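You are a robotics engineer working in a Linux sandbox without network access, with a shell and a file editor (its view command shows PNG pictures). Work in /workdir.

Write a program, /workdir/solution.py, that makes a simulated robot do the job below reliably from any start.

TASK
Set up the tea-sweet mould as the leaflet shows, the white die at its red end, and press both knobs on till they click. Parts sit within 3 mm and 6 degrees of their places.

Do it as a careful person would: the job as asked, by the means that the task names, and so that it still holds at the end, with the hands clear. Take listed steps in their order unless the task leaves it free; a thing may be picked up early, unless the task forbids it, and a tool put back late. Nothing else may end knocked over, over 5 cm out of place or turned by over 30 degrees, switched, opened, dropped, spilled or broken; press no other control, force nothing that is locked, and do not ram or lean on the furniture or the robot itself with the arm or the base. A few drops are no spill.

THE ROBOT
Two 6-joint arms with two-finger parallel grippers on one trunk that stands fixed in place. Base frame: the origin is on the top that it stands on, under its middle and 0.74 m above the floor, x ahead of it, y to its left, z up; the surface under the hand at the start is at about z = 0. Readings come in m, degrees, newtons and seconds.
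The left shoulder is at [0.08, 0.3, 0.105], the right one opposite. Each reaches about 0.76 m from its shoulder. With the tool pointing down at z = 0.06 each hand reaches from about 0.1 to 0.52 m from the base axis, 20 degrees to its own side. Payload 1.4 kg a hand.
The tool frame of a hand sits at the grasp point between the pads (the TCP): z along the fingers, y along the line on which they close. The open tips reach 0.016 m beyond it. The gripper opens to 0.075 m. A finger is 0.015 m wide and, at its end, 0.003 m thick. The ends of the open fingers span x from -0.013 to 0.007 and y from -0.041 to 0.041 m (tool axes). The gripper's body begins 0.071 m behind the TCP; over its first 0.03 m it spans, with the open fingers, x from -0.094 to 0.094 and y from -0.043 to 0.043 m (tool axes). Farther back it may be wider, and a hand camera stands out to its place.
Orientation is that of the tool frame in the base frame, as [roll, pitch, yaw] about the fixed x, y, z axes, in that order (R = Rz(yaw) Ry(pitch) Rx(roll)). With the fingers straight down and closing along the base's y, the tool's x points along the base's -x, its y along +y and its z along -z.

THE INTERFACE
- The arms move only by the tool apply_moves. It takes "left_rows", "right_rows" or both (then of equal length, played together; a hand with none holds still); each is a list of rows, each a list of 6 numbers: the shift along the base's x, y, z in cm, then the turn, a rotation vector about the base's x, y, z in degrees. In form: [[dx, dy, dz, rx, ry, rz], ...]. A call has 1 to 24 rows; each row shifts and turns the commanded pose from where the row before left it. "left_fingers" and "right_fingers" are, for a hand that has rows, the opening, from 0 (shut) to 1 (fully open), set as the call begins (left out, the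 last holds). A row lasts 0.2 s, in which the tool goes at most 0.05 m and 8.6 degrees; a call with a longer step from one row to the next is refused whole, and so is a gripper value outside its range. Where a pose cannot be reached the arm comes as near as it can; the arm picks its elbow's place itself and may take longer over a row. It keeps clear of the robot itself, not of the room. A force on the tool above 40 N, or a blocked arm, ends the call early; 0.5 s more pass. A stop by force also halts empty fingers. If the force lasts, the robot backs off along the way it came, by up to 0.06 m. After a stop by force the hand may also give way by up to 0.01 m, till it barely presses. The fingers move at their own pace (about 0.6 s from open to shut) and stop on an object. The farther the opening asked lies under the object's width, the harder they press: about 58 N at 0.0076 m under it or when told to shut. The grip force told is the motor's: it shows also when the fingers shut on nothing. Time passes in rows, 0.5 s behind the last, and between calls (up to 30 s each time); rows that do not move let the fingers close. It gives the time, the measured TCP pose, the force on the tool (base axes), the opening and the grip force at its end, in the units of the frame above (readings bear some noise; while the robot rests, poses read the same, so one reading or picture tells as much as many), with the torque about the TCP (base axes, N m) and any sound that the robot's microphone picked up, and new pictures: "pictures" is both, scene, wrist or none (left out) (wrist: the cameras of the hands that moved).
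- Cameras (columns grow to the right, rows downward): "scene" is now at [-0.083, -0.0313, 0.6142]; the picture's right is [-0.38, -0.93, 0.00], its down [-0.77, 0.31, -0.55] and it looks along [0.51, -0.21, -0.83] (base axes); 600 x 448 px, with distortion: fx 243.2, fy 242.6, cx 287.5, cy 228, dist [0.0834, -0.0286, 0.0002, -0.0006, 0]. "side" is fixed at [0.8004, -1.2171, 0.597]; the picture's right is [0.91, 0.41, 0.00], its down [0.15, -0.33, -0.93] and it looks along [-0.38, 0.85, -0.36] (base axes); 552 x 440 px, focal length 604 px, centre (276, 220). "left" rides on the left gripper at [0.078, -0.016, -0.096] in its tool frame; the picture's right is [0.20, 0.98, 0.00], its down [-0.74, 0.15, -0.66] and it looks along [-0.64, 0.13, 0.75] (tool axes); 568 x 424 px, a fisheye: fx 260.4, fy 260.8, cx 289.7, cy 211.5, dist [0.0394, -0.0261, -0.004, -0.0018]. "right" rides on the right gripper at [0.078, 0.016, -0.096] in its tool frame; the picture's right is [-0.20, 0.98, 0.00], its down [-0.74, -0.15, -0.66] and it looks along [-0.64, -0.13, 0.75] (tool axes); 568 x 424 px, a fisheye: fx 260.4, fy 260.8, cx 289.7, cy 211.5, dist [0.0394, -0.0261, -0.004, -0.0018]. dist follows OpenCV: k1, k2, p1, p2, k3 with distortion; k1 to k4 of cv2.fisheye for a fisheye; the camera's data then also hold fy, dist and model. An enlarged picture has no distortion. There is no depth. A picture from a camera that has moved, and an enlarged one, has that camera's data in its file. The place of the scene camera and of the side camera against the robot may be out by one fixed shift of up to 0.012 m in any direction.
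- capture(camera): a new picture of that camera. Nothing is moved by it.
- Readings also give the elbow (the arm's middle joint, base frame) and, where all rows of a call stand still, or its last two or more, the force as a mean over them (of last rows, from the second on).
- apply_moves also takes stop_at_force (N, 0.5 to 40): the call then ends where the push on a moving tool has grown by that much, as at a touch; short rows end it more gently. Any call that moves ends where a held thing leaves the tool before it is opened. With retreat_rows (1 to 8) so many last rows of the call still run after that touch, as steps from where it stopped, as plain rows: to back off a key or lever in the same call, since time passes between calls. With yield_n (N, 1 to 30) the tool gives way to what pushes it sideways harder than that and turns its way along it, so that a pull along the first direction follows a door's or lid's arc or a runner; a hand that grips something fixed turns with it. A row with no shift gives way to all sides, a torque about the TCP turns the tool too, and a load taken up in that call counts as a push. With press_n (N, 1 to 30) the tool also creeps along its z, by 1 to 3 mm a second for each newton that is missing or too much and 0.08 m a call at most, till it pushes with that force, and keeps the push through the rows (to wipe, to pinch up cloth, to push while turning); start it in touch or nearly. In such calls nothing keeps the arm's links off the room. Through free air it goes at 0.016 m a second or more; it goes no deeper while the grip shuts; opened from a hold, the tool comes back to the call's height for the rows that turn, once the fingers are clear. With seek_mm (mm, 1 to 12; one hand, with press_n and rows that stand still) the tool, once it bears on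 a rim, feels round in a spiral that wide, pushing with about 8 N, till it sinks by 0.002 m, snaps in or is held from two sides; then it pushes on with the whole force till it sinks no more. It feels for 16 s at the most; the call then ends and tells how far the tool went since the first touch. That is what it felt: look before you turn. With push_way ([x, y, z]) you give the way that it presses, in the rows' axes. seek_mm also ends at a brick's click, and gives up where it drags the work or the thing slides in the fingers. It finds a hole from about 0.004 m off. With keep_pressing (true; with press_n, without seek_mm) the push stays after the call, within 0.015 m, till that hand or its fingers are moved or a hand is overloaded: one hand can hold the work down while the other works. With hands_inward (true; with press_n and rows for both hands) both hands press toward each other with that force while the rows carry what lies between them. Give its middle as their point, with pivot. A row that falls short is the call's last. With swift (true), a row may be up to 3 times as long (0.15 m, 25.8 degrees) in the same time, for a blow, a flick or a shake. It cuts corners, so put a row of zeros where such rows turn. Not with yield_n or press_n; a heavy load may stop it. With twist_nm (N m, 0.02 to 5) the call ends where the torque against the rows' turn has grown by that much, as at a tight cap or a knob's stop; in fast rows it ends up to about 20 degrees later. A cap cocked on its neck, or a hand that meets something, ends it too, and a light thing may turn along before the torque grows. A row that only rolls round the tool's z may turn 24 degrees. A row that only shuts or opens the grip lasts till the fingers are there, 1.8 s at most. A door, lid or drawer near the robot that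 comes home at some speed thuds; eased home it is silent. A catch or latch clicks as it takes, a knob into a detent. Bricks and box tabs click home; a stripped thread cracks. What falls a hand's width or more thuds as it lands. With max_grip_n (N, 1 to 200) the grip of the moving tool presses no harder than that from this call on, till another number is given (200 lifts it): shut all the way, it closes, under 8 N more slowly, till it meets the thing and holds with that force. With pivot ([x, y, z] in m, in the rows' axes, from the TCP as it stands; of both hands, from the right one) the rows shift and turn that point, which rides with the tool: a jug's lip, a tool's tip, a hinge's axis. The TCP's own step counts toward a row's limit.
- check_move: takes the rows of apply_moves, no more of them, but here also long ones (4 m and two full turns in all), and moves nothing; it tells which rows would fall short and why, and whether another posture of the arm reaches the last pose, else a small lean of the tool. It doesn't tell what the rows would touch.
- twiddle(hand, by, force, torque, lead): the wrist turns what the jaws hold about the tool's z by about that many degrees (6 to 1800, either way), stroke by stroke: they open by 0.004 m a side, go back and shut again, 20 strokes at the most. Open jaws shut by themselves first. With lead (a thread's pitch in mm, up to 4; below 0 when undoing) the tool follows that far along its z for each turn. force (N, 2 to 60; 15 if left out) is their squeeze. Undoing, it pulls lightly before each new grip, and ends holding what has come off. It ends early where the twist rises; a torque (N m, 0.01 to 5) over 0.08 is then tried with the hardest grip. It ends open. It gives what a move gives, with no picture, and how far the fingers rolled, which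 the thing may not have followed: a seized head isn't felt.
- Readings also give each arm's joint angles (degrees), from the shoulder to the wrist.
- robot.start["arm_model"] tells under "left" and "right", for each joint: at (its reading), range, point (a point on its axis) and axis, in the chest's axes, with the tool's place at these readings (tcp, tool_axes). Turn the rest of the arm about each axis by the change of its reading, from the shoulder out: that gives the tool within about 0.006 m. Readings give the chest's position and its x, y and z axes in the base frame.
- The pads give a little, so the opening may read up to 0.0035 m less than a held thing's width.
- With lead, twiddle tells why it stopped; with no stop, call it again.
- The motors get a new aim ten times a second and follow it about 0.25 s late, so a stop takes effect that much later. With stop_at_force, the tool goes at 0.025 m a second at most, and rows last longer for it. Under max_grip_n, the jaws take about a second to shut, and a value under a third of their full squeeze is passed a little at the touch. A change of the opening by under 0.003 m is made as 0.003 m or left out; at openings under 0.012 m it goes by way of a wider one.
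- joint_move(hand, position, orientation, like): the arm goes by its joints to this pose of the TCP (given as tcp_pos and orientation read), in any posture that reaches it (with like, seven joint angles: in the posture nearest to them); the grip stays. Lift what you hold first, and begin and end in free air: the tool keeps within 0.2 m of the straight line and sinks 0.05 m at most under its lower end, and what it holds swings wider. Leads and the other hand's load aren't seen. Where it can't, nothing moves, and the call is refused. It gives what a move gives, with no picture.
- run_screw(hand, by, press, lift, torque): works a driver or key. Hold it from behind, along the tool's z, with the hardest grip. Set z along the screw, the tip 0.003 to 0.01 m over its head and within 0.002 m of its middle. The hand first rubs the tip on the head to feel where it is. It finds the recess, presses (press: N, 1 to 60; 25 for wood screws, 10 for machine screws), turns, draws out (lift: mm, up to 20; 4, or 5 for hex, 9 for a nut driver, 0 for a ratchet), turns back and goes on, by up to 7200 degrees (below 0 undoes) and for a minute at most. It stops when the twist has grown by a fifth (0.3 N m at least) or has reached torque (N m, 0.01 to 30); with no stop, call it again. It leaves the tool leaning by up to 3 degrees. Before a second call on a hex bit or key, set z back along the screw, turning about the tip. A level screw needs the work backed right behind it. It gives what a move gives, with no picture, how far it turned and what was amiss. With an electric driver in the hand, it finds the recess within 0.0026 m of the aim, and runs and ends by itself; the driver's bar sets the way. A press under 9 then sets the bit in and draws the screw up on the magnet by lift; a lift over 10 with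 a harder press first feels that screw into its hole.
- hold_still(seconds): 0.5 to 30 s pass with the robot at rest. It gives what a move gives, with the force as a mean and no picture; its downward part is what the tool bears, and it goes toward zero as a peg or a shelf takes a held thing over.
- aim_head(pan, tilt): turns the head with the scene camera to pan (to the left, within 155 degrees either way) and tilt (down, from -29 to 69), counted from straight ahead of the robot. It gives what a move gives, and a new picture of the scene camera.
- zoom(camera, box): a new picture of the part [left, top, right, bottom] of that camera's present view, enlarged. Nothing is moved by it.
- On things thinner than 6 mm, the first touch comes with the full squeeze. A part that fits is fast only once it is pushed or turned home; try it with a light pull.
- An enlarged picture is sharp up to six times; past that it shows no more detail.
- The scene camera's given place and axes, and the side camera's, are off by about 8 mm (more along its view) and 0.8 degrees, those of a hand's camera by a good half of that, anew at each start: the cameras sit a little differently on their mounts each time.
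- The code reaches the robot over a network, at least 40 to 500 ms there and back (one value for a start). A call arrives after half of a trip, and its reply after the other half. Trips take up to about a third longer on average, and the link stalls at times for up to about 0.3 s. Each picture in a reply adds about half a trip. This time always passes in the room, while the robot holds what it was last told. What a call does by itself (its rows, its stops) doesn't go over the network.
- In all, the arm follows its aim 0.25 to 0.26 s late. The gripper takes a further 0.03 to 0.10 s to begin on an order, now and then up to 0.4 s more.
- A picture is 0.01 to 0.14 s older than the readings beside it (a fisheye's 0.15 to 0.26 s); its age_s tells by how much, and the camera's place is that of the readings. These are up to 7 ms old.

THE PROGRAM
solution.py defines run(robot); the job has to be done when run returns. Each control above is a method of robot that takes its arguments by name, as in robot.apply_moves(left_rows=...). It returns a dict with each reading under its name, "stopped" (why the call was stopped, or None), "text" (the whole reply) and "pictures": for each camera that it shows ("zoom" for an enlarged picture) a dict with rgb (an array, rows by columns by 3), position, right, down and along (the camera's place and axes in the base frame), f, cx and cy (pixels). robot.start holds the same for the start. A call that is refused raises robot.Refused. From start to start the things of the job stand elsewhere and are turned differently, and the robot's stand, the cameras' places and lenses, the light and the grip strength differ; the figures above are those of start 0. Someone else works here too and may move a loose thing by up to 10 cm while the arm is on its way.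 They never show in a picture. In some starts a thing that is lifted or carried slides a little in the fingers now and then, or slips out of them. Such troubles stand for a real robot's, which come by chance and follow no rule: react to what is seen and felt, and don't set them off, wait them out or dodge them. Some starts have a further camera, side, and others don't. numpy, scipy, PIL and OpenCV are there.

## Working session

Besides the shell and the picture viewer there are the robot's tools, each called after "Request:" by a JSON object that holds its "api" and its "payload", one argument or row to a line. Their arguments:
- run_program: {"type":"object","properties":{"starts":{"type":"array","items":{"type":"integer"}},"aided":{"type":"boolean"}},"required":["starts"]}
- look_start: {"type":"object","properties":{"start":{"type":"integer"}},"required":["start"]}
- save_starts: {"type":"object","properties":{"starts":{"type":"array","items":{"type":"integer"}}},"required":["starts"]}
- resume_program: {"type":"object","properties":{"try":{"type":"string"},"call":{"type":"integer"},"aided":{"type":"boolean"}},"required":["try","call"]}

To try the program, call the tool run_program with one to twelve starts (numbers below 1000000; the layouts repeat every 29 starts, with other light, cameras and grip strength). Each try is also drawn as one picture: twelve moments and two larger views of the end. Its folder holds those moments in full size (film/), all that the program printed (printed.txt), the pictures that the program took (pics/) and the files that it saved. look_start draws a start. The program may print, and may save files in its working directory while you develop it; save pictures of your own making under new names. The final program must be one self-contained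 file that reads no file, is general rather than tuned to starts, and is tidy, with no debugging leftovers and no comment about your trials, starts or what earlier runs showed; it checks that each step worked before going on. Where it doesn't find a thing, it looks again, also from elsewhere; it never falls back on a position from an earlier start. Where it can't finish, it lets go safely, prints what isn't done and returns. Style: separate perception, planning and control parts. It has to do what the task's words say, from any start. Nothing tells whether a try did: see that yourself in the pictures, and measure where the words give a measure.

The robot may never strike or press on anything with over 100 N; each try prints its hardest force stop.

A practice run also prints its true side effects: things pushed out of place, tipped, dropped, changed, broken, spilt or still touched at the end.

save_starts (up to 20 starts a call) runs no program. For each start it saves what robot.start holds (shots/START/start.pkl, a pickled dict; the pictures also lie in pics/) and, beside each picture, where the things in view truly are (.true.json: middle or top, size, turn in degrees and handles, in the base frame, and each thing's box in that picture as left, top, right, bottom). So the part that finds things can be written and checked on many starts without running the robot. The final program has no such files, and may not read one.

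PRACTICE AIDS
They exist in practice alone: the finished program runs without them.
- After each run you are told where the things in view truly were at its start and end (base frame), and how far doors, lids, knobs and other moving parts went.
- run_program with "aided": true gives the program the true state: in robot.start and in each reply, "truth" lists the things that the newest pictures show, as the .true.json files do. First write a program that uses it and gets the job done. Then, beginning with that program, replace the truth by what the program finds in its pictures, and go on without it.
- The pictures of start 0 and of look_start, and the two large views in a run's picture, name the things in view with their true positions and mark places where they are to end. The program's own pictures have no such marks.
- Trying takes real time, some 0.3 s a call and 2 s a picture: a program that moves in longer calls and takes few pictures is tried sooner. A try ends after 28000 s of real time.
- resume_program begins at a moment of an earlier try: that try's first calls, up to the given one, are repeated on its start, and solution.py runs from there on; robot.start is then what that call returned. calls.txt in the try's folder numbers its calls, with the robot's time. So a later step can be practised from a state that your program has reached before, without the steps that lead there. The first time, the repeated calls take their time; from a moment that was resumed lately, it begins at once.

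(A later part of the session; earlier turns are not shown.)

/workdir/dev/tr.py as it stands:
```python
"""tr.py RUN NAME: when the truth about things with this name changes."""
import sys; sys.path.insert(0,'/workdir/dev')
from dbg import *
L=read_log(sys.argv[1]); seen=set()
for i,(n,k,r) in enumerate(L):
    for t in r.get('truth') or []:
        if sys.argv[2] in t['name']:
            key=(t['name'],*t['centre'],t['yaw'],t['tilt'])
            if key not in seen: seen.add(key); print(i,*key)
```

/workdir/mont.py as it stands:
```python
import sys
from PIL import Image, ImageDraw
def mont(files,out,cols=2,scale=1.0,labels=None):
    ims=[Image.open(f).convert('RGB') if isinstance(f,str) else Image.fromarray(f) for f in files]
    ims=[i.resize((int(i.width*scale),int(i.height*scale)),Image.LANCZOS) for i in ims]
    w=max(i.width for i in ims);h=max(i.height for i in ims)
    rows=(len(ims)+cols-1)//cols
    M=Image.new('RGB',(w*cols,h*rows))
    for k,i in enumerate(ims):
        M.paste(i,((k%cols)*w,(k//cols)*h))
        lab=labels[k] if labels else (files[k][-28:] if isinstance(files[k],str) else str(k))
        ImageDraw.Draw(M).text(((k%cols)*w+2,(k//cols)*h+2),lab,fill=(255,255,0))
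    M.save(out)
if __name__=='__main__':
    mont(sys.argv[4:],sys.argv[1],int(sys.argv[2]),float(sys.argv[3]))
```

```bash
cd /workdir && cat src/a_geometry.py src/b_kinematics.py dev/dbg.py dev/st.py dev/env.py dev/ed.py build.py
```

```text
import itertools
from contextlib import contextmanager
from dataclasses import dataclass, replace
from functools import cache

import cv2
import numpy as np
from scipy.optimize import least_squares
from scipy.spatial import ConvexHull

# =====================================================================================================
# Geometry (metres and radians; a pose is a 4 x 4 matrix)
# =====================================================================================================

MM = 0.001
DEG = np.pi / 180
X, Y, UP = np.eye(3)


def unit(v):
    v = np.asarray(v, float)
    return v / np.maximum(np.linalg.norm(v, axis=-1, keepdims=True), 1e-12)


def rot(vector):
    return cv2.Rodrigues(np.asarray(vector, float))[0]


def rotvec(R):
    return cv2.Rodrigues(np.ascontiguousarray(R[:3, :3]))[0].ravel()


def pose(R=None, p=(0, 0, 0)):
    T = np.eye(4)
    if R is not None:
        T[:3, :3] = R
    T[:3, 3] = p
    return T


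def flat_pose(x, y, z=0.0, yaw=0.0):
    return pose(rot(UP * yaw), (x, y, z))


def inv(T):
    return pose(T[:3, :3].T, -T[:3, :3].T @ T[:3, 3])


def apply(T, points):
    return np.asarray(points, float) @ T[:3, :3].T + T[:3, 3]


def twist(xi):
    """The pose for a shift xi[:3] and a rotation vector xi[3:]."""
    return pose(rot(xi[3:]), xi[:3])


def untwist(T):
    return np.r_[T[:3, 3], rotvec(T)]


def shifted(T, shift):
    return pose(T[:3, :3], T[:3, 3] + shift)


def gap(A, B):
    """The distance between the origins of two poses."""
    return np.linalg.norm(A[:3, 3] - B[:3, 3])


def angle_between(A, B):
    return np.linalg.norm(rotvec(inv(A) @ B))


def alike(A, B, distance, angle):
    return gap(A, B) < distance and angle_between(A, B) < angle


def upright(T):
    return T[2, 2] > 0.5


def lying(T):
    return abs(T[2, 2]) < 0.5


def levelled(T):
    return flat_pose(T[0, 3], T[1, 3], 0, yaw_of(T))


def camera_pose(picture):
    return pose(rot(rotvec(np.array([picture["right"], picture["down"], picture["along"]]).T)), picture["position"])


def yaw_of(T):
    return np.arctan2(T[1, 0], T[0, 0])


def wrap(angle, period=2 * np.pi):
    return (angle + period / 2) % period - period / 2


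def from_euler(degrees):
    roll, pitch, yaw = np.radians(degrees)
    return rot(UP * yaw) @ rot(Y * pitch) @ rot(X * roll)


def to_euler(R):
    return np.degrees([np.arctan2(R[2, 1], R[2, 2]), np.arcsin(np.clip(-R[2, 0], -1, 1)), yaw_of(R)])


class Kinematics:
    """One arm: a yaw joint, three parallel pitch joints, a sideways wrist joint and a roll joint."""

    JOINTS = [0, 1, 3, 4, 5, 6]

    def __init__(self, model, chest):
        self.at = np.radians(model["at"])[self.JOINTS]
        self.limits = np.radians(model["range"])[self.JOINTS]
        self.points = apply(chest, np.array(model["point"])[self.JOINTS])
        self.axes = unit(np.array(model["axis"])[self.JOINTS] @ chest[:3, :3].T)
        self.tool = chest @ pose(rot(rotvec(np.array(model["tool_axes"]).T)), model["tcp"])
        self.foot = self.points[0] * (1, 1, 0)
        self.out = unit(np.cross(self.axes[1], UP))
        # The wrist point is where the last two axes cross.
        wrist = self.points[5] + self.axes[5] * ((self.points[4] - self.points[5]) @ self.axes[5])
        self.wrist_in_tool = apply(inv(self.tool), wrist)
        chain = [self._in_plane(p - self.foot, self.out) for p in (*self.points[1:4], wrist)]
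        self.shoulder = chain[0]
        self.links = np.diff(chain)
        straight = self.at[2] - np.angle(self.links[1] / self.links[0])
        self.limits[2, 0] = straight + 12 * DEG

    @staticmethod
    def _in_plane(v, out):
        """A vector of the arm's plane as a complex number whose angle grows with the pitch joints."""
        return complex(v[2], v @ out)

    def forward(self, q):
        T = np.eye(4)
        for axis, point, turn in zip(self.axes, self.points, q - self.at):
            R = rot(axis * turn)
            T = T @ pose(R, point - R @ point)
        return T @ self.tool

    def inverse(self, T, bend=0.0):
        """The elbow-up joint angles for a tool pose, or for the nearest that leaves the elbow bent by `bend`."""
        wrist = apply(T, self.wrist_in_tool) - self.foot
        out = unit(wrist * (1, 1, 0))
        swing = np.arctan2(np.cross(self.out, out)[2], self.out @ out)
        R = rot(-UP * swing) @ T[:3, :3] @ self.tool[:3, :3].T
        pitch_axis, side_axis, roll_axis = self.axes[3:]
        roll_now = R @ roll_axis
        side = np.arcsin(np.clip(roll_now @ pitch_axis, -1, 1)) - np.arcsin(roll_axis @ pitch_axis)
        side *= np.sign(np.cross(side_axis, roll_axis) @ pitch_axis)
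        pitch = np.angle(self._in_plane(roll_now, self.out) / self._in_plane(roll_axis, self.out))
        roll = rotvec(rot(-side_axis * side) @ rot(-pitch_axis * pitch) @ R) @ roll_axis
        span = self._in_plane(wrist, out) - self.links[2] * np.exp(1j * pitch) - self.shoulder
        upper, fore = abs(self.links[:2])
        span *= min(1, abs(upper + fore * np.exp(1j * bend)) / abs(span))
        cosine = (abs(span) ** 2 + upper ** 2 - fore ** 2) / (2 * upper * abs(span))
        elbow = span / abs(span) * upper * np.exp(-1j * np.arccos(np.clip(cosine, -1, 1)))
        first, second = np.angle(elbow / self.links[0]), np.angle((span - elbow) / self.links[1])
        return wrap(self.at + (swing * self.axes[0][2], first, second - first, pitch - second, side, roll))

    def slack(self, q):
        """How far each joint is from its nearer limit."""
        return np.minimum(q - self.limits[:, 0], self.limits[:, 1] - q)


class ArmModel:
    """Where a hand and its camera truly are for given readings: each joint reads off by a fixed angle
    and droops under the arm's weight, and the arm and its camera sit a little off their given places."""

    def __init__(self, start, hand):
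        self.hand = hand
        self.kinematics = Kinematics(start["arm_model"][hand], pose(np.array(start["chest axes"]).T, start["chest position"]))
        self.given_mount = inv(self.read_pose(start)) @ camera_pose(start["pictures"][hand])
        self.offsets = np.zeros(6)
        self.mount_error = np.eye(4)
        self.stand = np.eye(4)

    def read_pose(self, reply):
        return pose(from_euler(reply[self.hand + "_orientation"]), reply[self.hand + "_tcp_pos"])

    @property
    def foot(self):
        return apply(self.stand, self.kinematics.foot) * (1, 1, 0)

    def errors(self, q):
        upper_arm, hand = np.sin(q[1]), np.sin(q[1:4].sum())
        return self.offsets + np.radians((0, 0.6 * upper_arm + 0.13 * hand, 0.13 * hand, 0.7 * hand, 0.7 * np.cos(q[4]), 0))

    def tool(self, q):
        return self.stand @ self.kinematics.forward(q + self.errors(q))

    def camera(self, q):
        return self.tool(q) @ self.given_mount @ self.mount_error

    def joints(self, T, bend=0.0):
        q = self.kinematics.inverse(inv(self.stand) @ T, bend)
        return q - self.errors(q - self.offsets)

    def nearest_joints(self, T):
        return np.clip(self.joints(T, 16 * DEG), *(self.kinematics.limits + (DEG, -DEG)).T)
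"""Development hooks: log, overlays, record and replay."""
import sys,os,pickle,time,json,glob,numpy as np,cv2
np.set_printoptions(linewidth=220,suppress=True,precision=2,legacy='1.25')
S6=np.array([1e3]*3+[180/np.pi]*3)
STATE={'n':0,'t':0,'k':0,'out':'dbg','pe':None,'save':True}
class Rec:
    def __init__(s,robot):
        s._r=robot; s.Refused=robot.Refused; s.start=robot.start; dbg_start(s); s.f=open('log.pkl','wb'); s._put('start',{},s.start)
    def _put(s,n,k,r):
        r=dict(r); r['pictures']={c:{a:b for a,b in P.items() if a!='rgb'} for c,P in r.get('pictures',{}).items()}
        pickle.dump((n,k,r),s.f); s.f.flush()
    def __getattr__(s,n):
        f=getattr(s._r,n)
        def g(**k):
            STATE['n']+=1
            try: r=f(**k)
            except s.Refused as e:
                s._put(n,k,{'refused':str(e)}); print('REFUSED',n,e); raise
            STATE['t']=r.get('t',STATE['t']); s._put(n,k,r); return r
        return g
def read_log(run):
    f=open(f'/workdir/runs/{run}/log.pkl','rb'); L=[]; files=[p for p in sorted(glob.glob(f'/workdir/runs/{run}/pics/*.png'),key=lambda p:int(os.path.basename(p).split('_')[0])) if '/000_' not in p]
    while True:
        try: L.append(pickle.load(f))
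        except EOFError: return L
        for c,P in L[-1][2]['pictures'].items(): P['file']=(files.pop(0) if files else None) if len(L)>1 else f'/workdir/runs/{run}/pics/000_{c}.png'
def with_rgb(run,i,r):
    r=dict(r); r['pictures']={c:dict(P,rgb=cv2.imread(P['file'])[...,::-1].copy()) for c,P in r.get('pictures',{}).items()}; return r
class End(BaseException): pass
class Replay:
    class Refused(Exception): pass
    def __init__(s,run): s.run=run; s.L=read_log(run); s.i=0; s.start=with_rgb(run,0,s.L[0][2]); STATE['n']=0; STATE['k']=0
    def __getattr__(s,n):
        def g(**k):
            j=s.i+1
            while j<len(s.L) and s.L[j][0]=='apply_moves' and n!='apply_moves': j+=1
            if j>=len(s.L): raise End()
            if n=='apply_moves' and s.L[j][0]!=n: return s.last
            if s.L[j][0]!=n: print('diverged',n,s.L[j][0]); raise End()
            s.i=STATE['n']=j; r=s.L[j][2]
            if 'refused' in r: raise s.Refused(r['refused'])
            if 't' in r: s.last=r
            return with_rgb(s.run,j,r)
        return g
def dbg_wrap(robot): return robot if isinstance(robot,Replay) else Rec(robot)
def dbg(tag,views,items,*args,unhide=False):
    print(f"[{STATE['n']} {STATE['t']:.0f}s] {tag}:",*[round(a,2) if isinstance(a,float) else a for a in args],flush=True,file=out())
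    if not views or not STATE['save']: return
    pe=sys._getframe(1).f_globals['project_edges']; ims=[]
    for v in views:
        im=np.clip(v.image-4,0,255); im=np.where((v.hidden>0)[...,None],im*.85+[18,0,18],im).astype(np.uint8); h=v.hidden
        if unhide: v.hidden=v.blind
        for shape,T in items:
            for q in pe(v,T,shape)[1]: cv2.circle(im,tuple((q*8).round().astype(int).tolist()),5,(0,255,255),-1,cv2.LINE_AA,3)
        v.hidden=h; ims.append(im)
    H=max(i.shape[0] for i in ims); ims=[np.pad(i,((0,H-i.shape[0]),(0,600-i.shape[1]),(0,0))) for i in ims]
    im=np.hstack(ims) if len(ims)<6 else np.vstack([np.hstack(ims[:3]),np.hstack(ims[3:6])])
    os.makedirs(STATE['out'],exist_ok=True); cv2.imwrite(f"{STATE['out']}/{STATE['n']:03d}_{tag.replace(' ','_')}.jpg",im[...,::-1],[1,92])

def out():
    if STATE['out']!='dbg': return sys.stdout
    if 'f' not in STATE: STATE['f']=open('dbg.txt','w')
    return STATE['f']
SKIP=("left_","right_","chest","head","t:","right joints","left joints")
def dbg_reply(arm,reply):
    extra=[l for l in reply['text'].splitlines() if not l.startswith(SKIP)]
    if extra or reply['stopped']: dbg('reply',[],[],reply['stopped'],extra,[k for k in reply if not k.startswith(SKIP+('text','pictures','stopped')) and k!='t'])
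def dbg_trace(e):
    import traceback
    dbg('MISHAP',[],[],repr(e))
    if type(e).__name__!='Mishap': traceback.print_exc(file=out()); print('BUG',repr(e))
def dbg_checkpoint(job,left):
    w,e=job.world,job.eyes
    st=dict(left=len(left),mould=w.mould,leaflet=w.leaflet,parts=[(p.T,p.seat) for p in w.parts],eyes={k:v for k,v in e.__dict__.items() if k not in('robot','world','decoys')},active=job.active and job.active.hand,
      arms=[dict(model={k:v for k,v in a.model.__dict__.items() if k!='kinematics'},kin=a.model.kinematics.__dict__,rest={k:v for k,v in a.__dict__.items() if k in('command','adrift','bias')}) for a in job.arms])
    dbg('checkpoint',[],[],len(left))
    if STATE['out']=='dbg': os.makedirs('state',exist_ok=True); pickle.dump(st,open(f"state/{STATE['n']}.pkl",'wb'))
def dbg_resume(job,left):
    if job.robot.start['t']<1: return False
    run,n=open('/workdir/dev/resume.txt').read().split(); st=pickle.load(open(f'/workdir/runs/{run}/state/{n}.pkl','rb')); w=job.world
    STATE['n']=int(n); del left[:len(left)-st['left']]; w.mould,w.leaflet=st['mould'],st['leaflet']; job.eyes.__dict__.update(st['eyes'])
    for p,(T,seat) in zip(w.parts,st['parts']): p.T,p.seat=T,seat
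    for a,d in zip(job.arms,st['arms']):
        a.model.__dict__.update(d['model']); a.model.kinematics.__dict__.update(d['kin']); a.__dict__.update(d['rest'])
        if a.hand==st['active']: job.active=a
    return True
def dbg_start(robot):
    """A resumed program's start lacks the arm model: fill it in from the earlier try."""
    if robot.start.get('t',1)<1: return
    run,n=open('/workdir/dev/resume.txt').read().split(); L=read_log(run); first=L[0][2]
    base=int(open(f'/workdir/runs/{run}/base.txt').read()) if os.path.exists(f'/workdir/runs/{run}/base.txt') else 0
    last=[r for _,_,r in L[:int(n)-base+1] if 'right_tcp_pos' in r][-1]
    robot.start={**first,**last,'pictures':first['pictures'],'arm_model':first['arm_model']}; open('base.txt','w').write(n)
def dbg_final(robot):
    if 'truth' not in robot.start: return
    T={(t['name'],*t['centre']):t for t in robot.capture(camera='scene')['truth']}.values()
    b=[t for t in T if 'mould base' in t['name']][0]; a=np.radians(b['yaw']); R=np.array([[np.cos(a),np.sin(a),0],[-np.sin(a),np.cos(a),0],[0,0,1]])
    seats={'stick':[(-135,33),(135,33)],'six-hole':[(0,54)],'knob':[(-160,77.5),(160,77.5)],**{c:[(x,36)] for c,x in zip("white yellow green pink blue black".split(),range(-105,106,42))}}; out_=[]
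    for k,S in seats.items():
        for t in T:
            if k in t['name'] and ('die' in t['name'] or k in('stick','six-hole') or 'wooden knob' in t['name']):
                p=R@(np.array(t['centre'])-(*b['centre'][:2],0))*1000; out_.append(f"{k} {min(np.linalg.norm(p-(x,0,z)) for x,z in S):.1f}"+(f" tilt {t['tilt']}" if t['tilt']>3 else ''))
    print('TRUTH',', '.join(out_))
DROPPED=set()
def dbg_drop(job,plan,part):
    f='/workdir/dev/drop.txt'; names=open(f).read().split() if os.path.exists(f) else []
    if part.kind.name.split()[0] not in names or id(part) in DROPPED: return
    DROPPED.add(id(part)); g=sys._getframe(1).f_globals; arm=plan.arm; T=g['shifted'](arm.tool,g['UP']*.075)
    arm.straight(T,.02)
    if part.kind.round and 'topple' in names:
        H=arm.held; k=len(DROPPED); opts=[g['shifted'](g['pose'](g['rot'](arm.tool[:3,1]*s*.85)@arm.tool[:3,:3],arm.tool[:3,3]),-g['UP']*.01*(k%3)) for s in (-1,1)]
        arm.straight(min(opts,key=lambda P:job.planner.strain(arm.model,P)),.02)
    if part.kind.name=='stick':
        H=arm.held; opts=[g['shifted'](H@g['pose'](g['rot'](g['X']*s*.95))@arm.load.hold,-g['UP']*.035) for s in (-1,1)]
        arm.straight(min(opts,key=lambda P:job.planner.strain(arm.model,P)),.02)
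    arm.grip(.075); arm.grip(.075); raise g['Mishap']('practice drop')
"""job_at(run, n): the Job as it was at the last checkpoint up to call n."""
exec(open('/workdir/dev/env.py').read())
import os
from lay import things
class Fake:
    def __init__(s,st): s.start=st
def job_at(run,n=10**6):
    L=read_log(run); j=Job(Fake(L[0][2])); n=max(k for k in (int(f[:-4]) for f in os.listdir(f'runs/{run}/state')) if k<=n)
    st=pickle.load(open(f'runs/{run}/state/{n}.pkl','rb')); w=j.world; w.mould,w.leaflet=st['mould'],st['leaflet']; j.eyes.__dict__.update(st['eyes'])
    for p,(T,seat) in zip(w.parts,st['parts']): p.T,p.seat=T,seat
    last=[r for _,_,r in L[:n+1] if 'right_tcp_pos' in r][-1]
    for a,d in zip(j.arms,st['arms']): a.model.__dict__.update(d['model']); a.__dict__.update(d['rest']); a.take(last)
    return j,j.steps[len(j.steps)-st['left']:],L
import sys,glob,pickle,time
sys.path.insert(0,'/workdir'); sys.path.insert(0,'/workdir/dev')
from dbg import *
STATE["out"]="/workdir/v/dbg"
for _f in sorted(glob.glob('/workdir/src/*.py')): exec(compile(''.join(l if '#FINAL' not in l else '\n' for l in open(_f)),_f,'exec'))
from mont import mont
np.set_printoptions(linewidth=200,suppress=True,precision=2)
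S6=np.array([1e3]*3+[180/np.pi]*3)
def load(run):
    L=pickle.load(open(f'/workdir/runs/{run}/log.pkl','rb')); out=[]; last=None
    for n,k,r in L:
        if 'right_tcp_pos' in r: last=r
        for c,P in r.get('pictures',{}).items(): out.append((k.get('camera',c),c=='zoom',P,last,n))
    return L,out
def overlay(v,items,sc=1.5,crop=None):
    im=np.clip(v.image-4,0,255); im=np.where((v.hidden>0)[...,None],im*.75+[30,0,30],im).astype(np.uint8); im=cv2.resize(im,None,fx=sc,fy=sc,interpolation=cv2.INTER_CUBIC)
    for shape,T in items:
        for q in project_edges(v,T,shape)[1]: cv2.circle(im,tuple((((q+.5)*sc-.5)*8).round().astype(int).tolist()),6,(0,255,255),-1,cv2.LINE_AA,3)
    if crop is not None: im=im[int(crop[1]*sc):int(crop[3]*sc),int(crop[0]*sc):int(crop[2]*sc)]
    return im
PAL={"table":(90,130,130),"white":(255,255,255),"black":(0,0,0),"blue":(0,0,255),"green":(0,220,0),"pink":(255,130,220),"yellow":(255,255,0),"rosewood":(130,0,40),"tray wood":(90,60,20),"mould wood":(230,120,30),"light wood":(230,200,130),"red":(255,0,0)}
def classes(v): return sum(v.share(c)[...,None]*np.array(PAL[c]) for c in COLOURS).astype(np.uint8)
def sub(f,a,b):
    f='/workdir/src/'+[n for n in __import__('os').listdir('/workdir/src') if n.startswith(f)][0]
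    s=open(f).read(); assert s.count(a)==1,(f,a,s.count(a)); open(f,'w').write(s.replace(a,b))
def cut(f,a,b,new):
    f='/workdir/src/'+[n for n in __import__('os').listdir('/workdir/src') if n.startswith(f)][0]
    s=open(f).read(); assert s.count(a)==1,(f,a,s.count(a)); i=s.index(a); j=s.index(b,i+1) if b else len(s); open(f,'w').write(s[:i]+new+s[j:])
import sys,glob
final=len(sys.argv)>1 and sys.argv[1]=='final'
src='\n\n'.join(open(f).read().strip('\n')+'\n' for f in sorted(glob.glob('/workdir/src/*.py')))
src=''.join(l.replace(' #FINAL','') for l in src.splitlines(True) if ('#DBG' if final else '#FINAL') not in l)
if not final: src="import sys; sys.path.insert(0,'/workdir/dev')\nfrom dbg import *\n"+src
open('/workdir/solution.py','w').write(src); compile(src,'solution.py','exec'); print(len(src.splitlines()),'lines')
```

```bash
cd /workdir && ls runs | tail -20; grep -n "slide\|check stick\|centre" runs/020_start203/dbg.txt | head -60; grep -n "slide\|check stick\|centre" runs/020_start213/dbg.txt | head -30; tail -5 runs/020_start203/printed.txt
```

```text
016_start169
016_start171
017_start153
018_start174
018_start179
018_start180
018_start182
018_start184
018_start185
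018_start186
018_start188
018_start189
018_start190
018_start191
018_start193
019_start203
019_start205
020_start203
020_start208
020_start213
56:[90 162s] centre: 0.14
57:[95 168s] check stick: (142, 152) (669, 716) [-0.3  -0.54 -2.4   0.62 -1.14  0.06] [0.9]
91:[149 271s] centre: -0.43
92:[154 277s] check stick: (119, 150) (444, 528) [-0.6  -0.59 -0.29  0.12  0.29 -0.38] [0.92]
435:[728 1535s] check stick: (36, 36) (238, 249) [ 0.39 -0.04 -0.28  0.12  0.1  -0.2 ] [0.15]
442:[742 1548s] check stick: (35, 35) (248, 257) [ 0.29  0.11 -0.3   0.07  0.04 -0.38] [0.15]
449:[756 1561s] check stick: (35, 35) (246, 254) [ 0.43  0.14 -0.31  0.11  0.05 -0.39] [0.14]
456:[770 1574s] check stick: (37, 37) (238, 251) [ 0.38  0.08 -0.43  0.13  0.09 -0.41] [0.15]
463:[784 1587s] check stick: (37, 37) (235, 247) [ 0.3   0.1  -0.35  0.07  0.05 -0.39] [0.15]
470:[798 1600s] check stick: (35, 35) (242, 252) [ 0.39  0.1  -0.38  0.07  0.07 -0.37] [0.14]
477:[812 1613s] check stick: (37, 37) (237, 249) [ 0.4   0.1  -0.39  0.11  0.06 -0.4 ] [0.14]
484:[826 1626s] check stick: (37, 37) (241, 251) [ 0.41  0.09 -0.39  0.12  0.08 -0.41] [0.15]
487:[830 1633s] check stick: (36, 36) (316, 376) [-0.22 -0.14 -0.49  0.12  0.17 -0.24] [0.15]
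494:[846 1652s] check stick: (36, 36) (311, 376) [-0.29 -0.07 -0.5   0.1   0.16 -0.3 ] [0.15]
501:[862 1672s] check stick: (36, 36) (313, 374) [-0.21 -0.02 -0.48  0.12  0.16 -0.24] [0.15]
508:[878 1691s] check stick: (36, 36) (315, 372) [-0.13 -0.21 -0.58  0.15  0.21 -0.22] [0.15]
515:[894 1710s] check stick: (37, 37) (319, 382) [-0.14  0.15 -0.58  0.09  0.12 -0.46] [0.15]
522:[910 1730s] check stick: (36, 36) (304, 370) [-0.22 -0.14 -0.54  0.1   0.18 -0.25] [0.15]
529:[926 1750s] check stick: (36, 36) (301, 364) [-0.17 -0.13 -0.52  0.11  0.18 -0.19] [0.15]
536:[942 1769s] check stick: (36, 36) (305, 371) [-0.17 -0.01 -0.44  0.11  0.14 -0.22] [0.15]
56:[88 160s] centre: -0.79
57:[93 166s] check stick: (146, 161) (719, 758) [-0.81 -0.36 -1.12  0.17  0.06 -0.12] [0.9]
85:[141 256s] centre: -0.35
86:[146 263s] check stick: (161, 176) (480, 537) [-0.56 -0.11  0.12 -0.05  0.35 -0.46] [0.94]
418:[691 1479s] check stick: (59, 60) (365, 399) [ 0.39 -0.14 -0.14  0.09 -0.28 -0.23] [0.24]
419:[691 1479s] slide: -0.16
420:[697 1494s] check stick: (46, 48) (326, 359) [ 0.27 -0.17 -0.41 -0.07 -0.16 -0.33] [0.19]
421:[697 1494s] slide: -0.55
Trouble: practice drop
Trouble: the knob at the plain end does not go into its place
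Trouble: the knob at the plain end does not go into its place
TRUTH stick 0.5, stick 1.5, six-hole 1.0, knob 1.4, knob 0.7, white 0.4, yellow 0.6, green 0.5, pink 1.5, blue 0.9, black 1.3
The mould is set up.
```

```bash
cd /workdir && tail -4 runs/020_start213/printed.txt; python mont.py v/m.png 1 1.0 runs/020_start213/dbg/691_check_stick.jpg runs/020_start213/dbg/697_check_stick.jpg; python dev/tr.py 020_start213 stick | tail -20;  python dev/tr.py 020_start213 base | tail -20
```

```text
Trouble: no knob is to be found
Trouble: no knob is to be found
TRUTH stick 0.5, stick 2.4, six-hole 0.0, knob 108.5 tilt 90, knob 1.3, white 0.4, yellow 0.4, green 0.5, pink 0.5, blue 1.4, black 1.3
Not done: knob at the plain end
54 rest stick 0.336 -0.449 0.085 8.0 1
55 rest stick 0.335 -0.45 0.049 8.0 53
56 rest stick 0.339 -0.448 0.018 4.0 0
80 rest stick 0.282 -0.003 0.102 86.0 1
81 rest stick 0.282 -0.002 0.062 87.0 1
84 rest stick 0.28 0.0 0.044 86.0 0
87 rest stick 0.28 0.001 0.034 86.0 2
88 rest stick 0.279 0.001 0.034 86.0 2
90 rest stick 0.279 0.001 0.033 86.0 0
104 rest stick 0.496 -0.439 0.011 155.0 0
105 rest stick 0.497 -0.439 0.089 155.0 0
106 rest stick 0.501 -0.44 0.05 155.0 53
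107 rest stick 0.508 -0.448 0.011 153.0 0
129 rest stick 0.51 -0.449 0.011 153.0 0
130 rest stick 0.298 -0.278 0.103 -129.0 2
131 rest stick 0.264 -0.269 0.055 -95.0 1
134 rest stick 0.264 -0.269 0.063 -94.0 0
137 rest stick 0.265 -0.269 0.045 -94.0 0
140 rest stick 0.263 -0.269 0.033 -94.0 1
143 rest stick 0.263 -0.269 0.033 -94.0 0
0 sweet mould base 0.272 -0.134 0.038 -94.0 0
```

View /workdir/v/m.png

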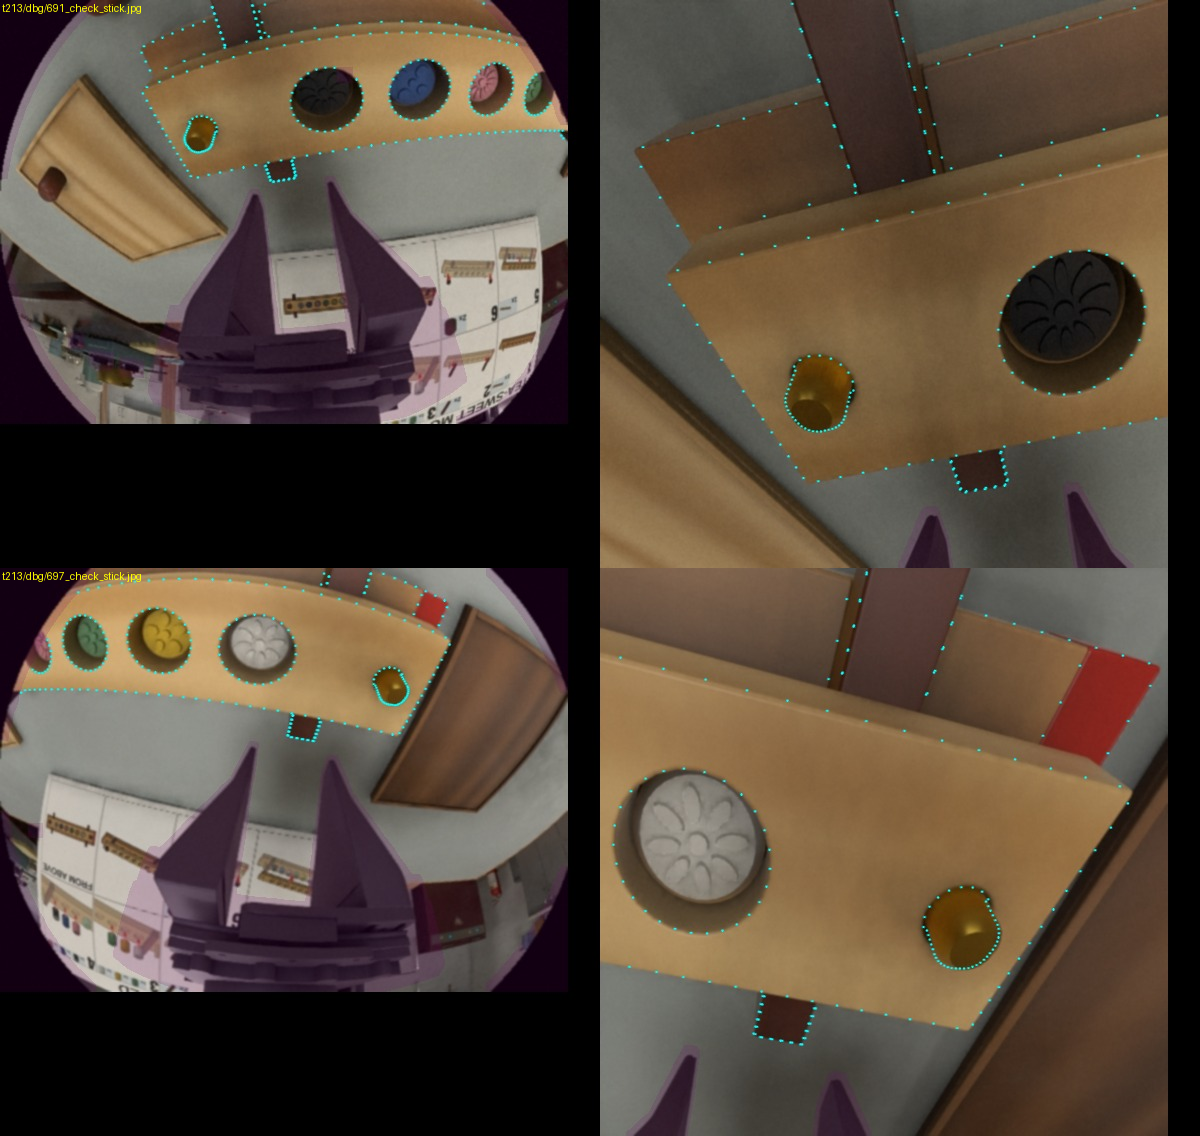

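```bash
cd /workdir && grep -n "blue" runs/020_start208/dbg.txt | head -40; ls runs/020_start208/dbg | grep -i "lost\|blue" | head -30
```

```text
21:[27 40s] finds blue die: [(0.9, 409.0, 240.0, 26.0, 1), (0.41, 4.0, -5.0, 26.0, 1), (0.32, 14.0, -40.0, 21.0, 0)]
300:[496 1090s] plan blue die: left 2.0 [  8.65  12.3  110.29  35.35  91.34   8.22] tilt 20.0 0.0 [-3.42  0.   15.58] False None
301:[501 1103s] end blue die: 2.75 True 1
302:[501 1103s] look blue die: 0.86 [409.5  242.5   26.55] [-2.75  0.54  0.59] 1.0
303:[501 1103s] plan blue die: left 1.42 [  8.62  11.69 110.9   35.35  91.33   8.2 ] tilt 20.0 0.0 [-3.42  0.   15.58] False None
306:[506 1115s] end blue die: 2.8 True 1
307:[506 1115s] look blue die: 0.87 [410.22 243.65  26.76] [0.72 1.15 0.21] 1.0
313:[524 1142s] finds blue die: [(0.78, 404.0, 244.0, 21.0, 0), (0.45, 4.0, -5.0, 26.0, 1), (0.42, -33.0, -39.0, 19.0, 1)]
315:[524 1142s] plan blue die: left 1.57 [  8.13  15.58 108.19  39.14  90.42   7.64] tilt 75.0 0.0 [-9.66  0.   -2.59] 0 [ 0.17 -0.05  0.01]
316:[528 1152s] end blue die: 4.32 False 0
317:[528 1152s] look blue die: 0.93 [404.52 246.56  21.74] [0.67 2.49 0.82] 0.0
318:[528 1152s] plan blue die: left 1.64 [ 10.46  -6.61 142.5   -1.82  95.53   7.72] tilt -46.0 0.0 [ 7.19  0.   13.54] 1 [0.31 0.36 0.02]
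319:[531 1156s] end blue die: None True 0
320:[531 1156s] look blue die: 0.93 [404.9  246.82  21.85] [0.38 0.26 0.11] -0.01
321:[531 1156s] plan blue die: left 0.31 [ 10.24  -6.57 142.45  -1.86  95.12   7.28] tilt -46.0 0.0 [ 7.19  0.   13.54] 1 [0.31 0.36 0.02]
324:[535 1168s] track blue die: 0.49 [(0.36, 38), (0.15, 77)]
325:[535 1168s] lost blue die:
326:[535 1168s] MISHAP: Mishap('the blue die is not where it was')
330:[545 1175s] finds blue die: [(0.66, 404.0, 244.0, 21.0, 0), (0.44, 3.0, -5.0, 26.0, 1), (0.31, 11.0, -40.0, 21.0, 0)]
332:[545 1175s] plan blue die: left 2.25 [  8.16  15.57 108.2   39.14  90.43   7.69] tilt 75.0 0.0 [-9.66  0.   -2.59] 0 [ 0.15 -0.06  0.01]
333:[548 1184s] end blue die: 4.47 False 0
334:[548 1184s] look blue die: 0.94 [404.24 245.83  21.77] [0.44 1.9  0.85] 0.0
335:[548 1184s] plan blue die: left 1.63 [ 10.59  -6.66 142.53  -1.81  95.52   7.71] tilt -46.0 0.0 [ 7.19  0.   13.54] 1 [0.31 0.33 0.02]
336:[551 1188s] end blue die: None True 0
337:[551 1188s] look blue die: 0.94 [404.93 246.63  21.98] [0.69 0.8  0.21] -0.01
338:[551 1188s] plan blue die: left 0.31 [ 10.3   -6.57 142.42  -1.82  95.18   7.35] tilt -46.0 0.0 [ 7.19  0.   13.54] 1 [0.31 0.33 0.02]
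341:[555 1200s] track blue die: 0.47 [(0.37, 39), (0.15, 75)]
342:[555 1200s] lost blue die:
343:[555 1200s] MISHAP: Mishap('the blue die is not where it was')
347:[565 1207s] finds blue die: [(0.55, 404.0, 244.0, 21.0, 0), (0.38, 3.0, -5.0, 26.0, 1), (0.34, 14.0, -40.0, 21.0, 0)]
349:[567 1213s] finds blue die: []
351:[569 1216s] finds blue die: []
353:[571 1219s] finds blue die: []
355:[573 1222s] finds blue die: [(0.43, 401.0, 243.0, 21.0, 0), (0.2, 416.0, 277.0, 21.0, 0)]
357:[575 1226s] finds blue die: [(0.49, 402.0, 244.0, 21.0, 0), (0.44, -47.0, 43.0, 14.0, 0)]
359:[580 1241s] finds blue die: [(0.57, 404.0, 246.0, 21.0, 0)]
361:[582 1244s] finds blue die: [(0.51, 405.0, 247.0, 21.0, 0)]
363:[585 1255s] finds blue die: [(0.53, 387.0, 220.0, 26.0, 1), (0.45, 403.0, 248.0, 21.0, 0)]
365:[587 1258s] finds blue die: [(0.46, 403.0, 244.0, 21.0, 0)]
367:[591 1270s] finds blue die: [(0.44, 407.0, 246.0, 21.0, 0)]
501_look_blue_die.jpg
506_look_blue_die.jpg
528_look_blue_die.jpg
531_look_blue_die.jpg
535_lost_blue_die.jpg
548_look_blue_die.jpg
551_look_blue_die.jpg
555_lost_blue_die.jpg
672_look_blue_die.jpg
675_look_blue_die.jpg
680_look_blue_die.jpg
682_lost_blue_die.jpg
798_look_blue_die.jpg
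801_look_blue_die.jpg
806_look_blue_die.jpg
809_look_blue_die.jpg
812_look_blue_die.jpg
816_lost_blue_die.jpg
```

```bash
cd /workdir && python mont.py v/m.png 1 1.0 runs/020_start208/dbg/531_look_blue_die.jpg runs/020_start208/dbg/535_lost_blue_die.jpg
```

```text
(no output)
```

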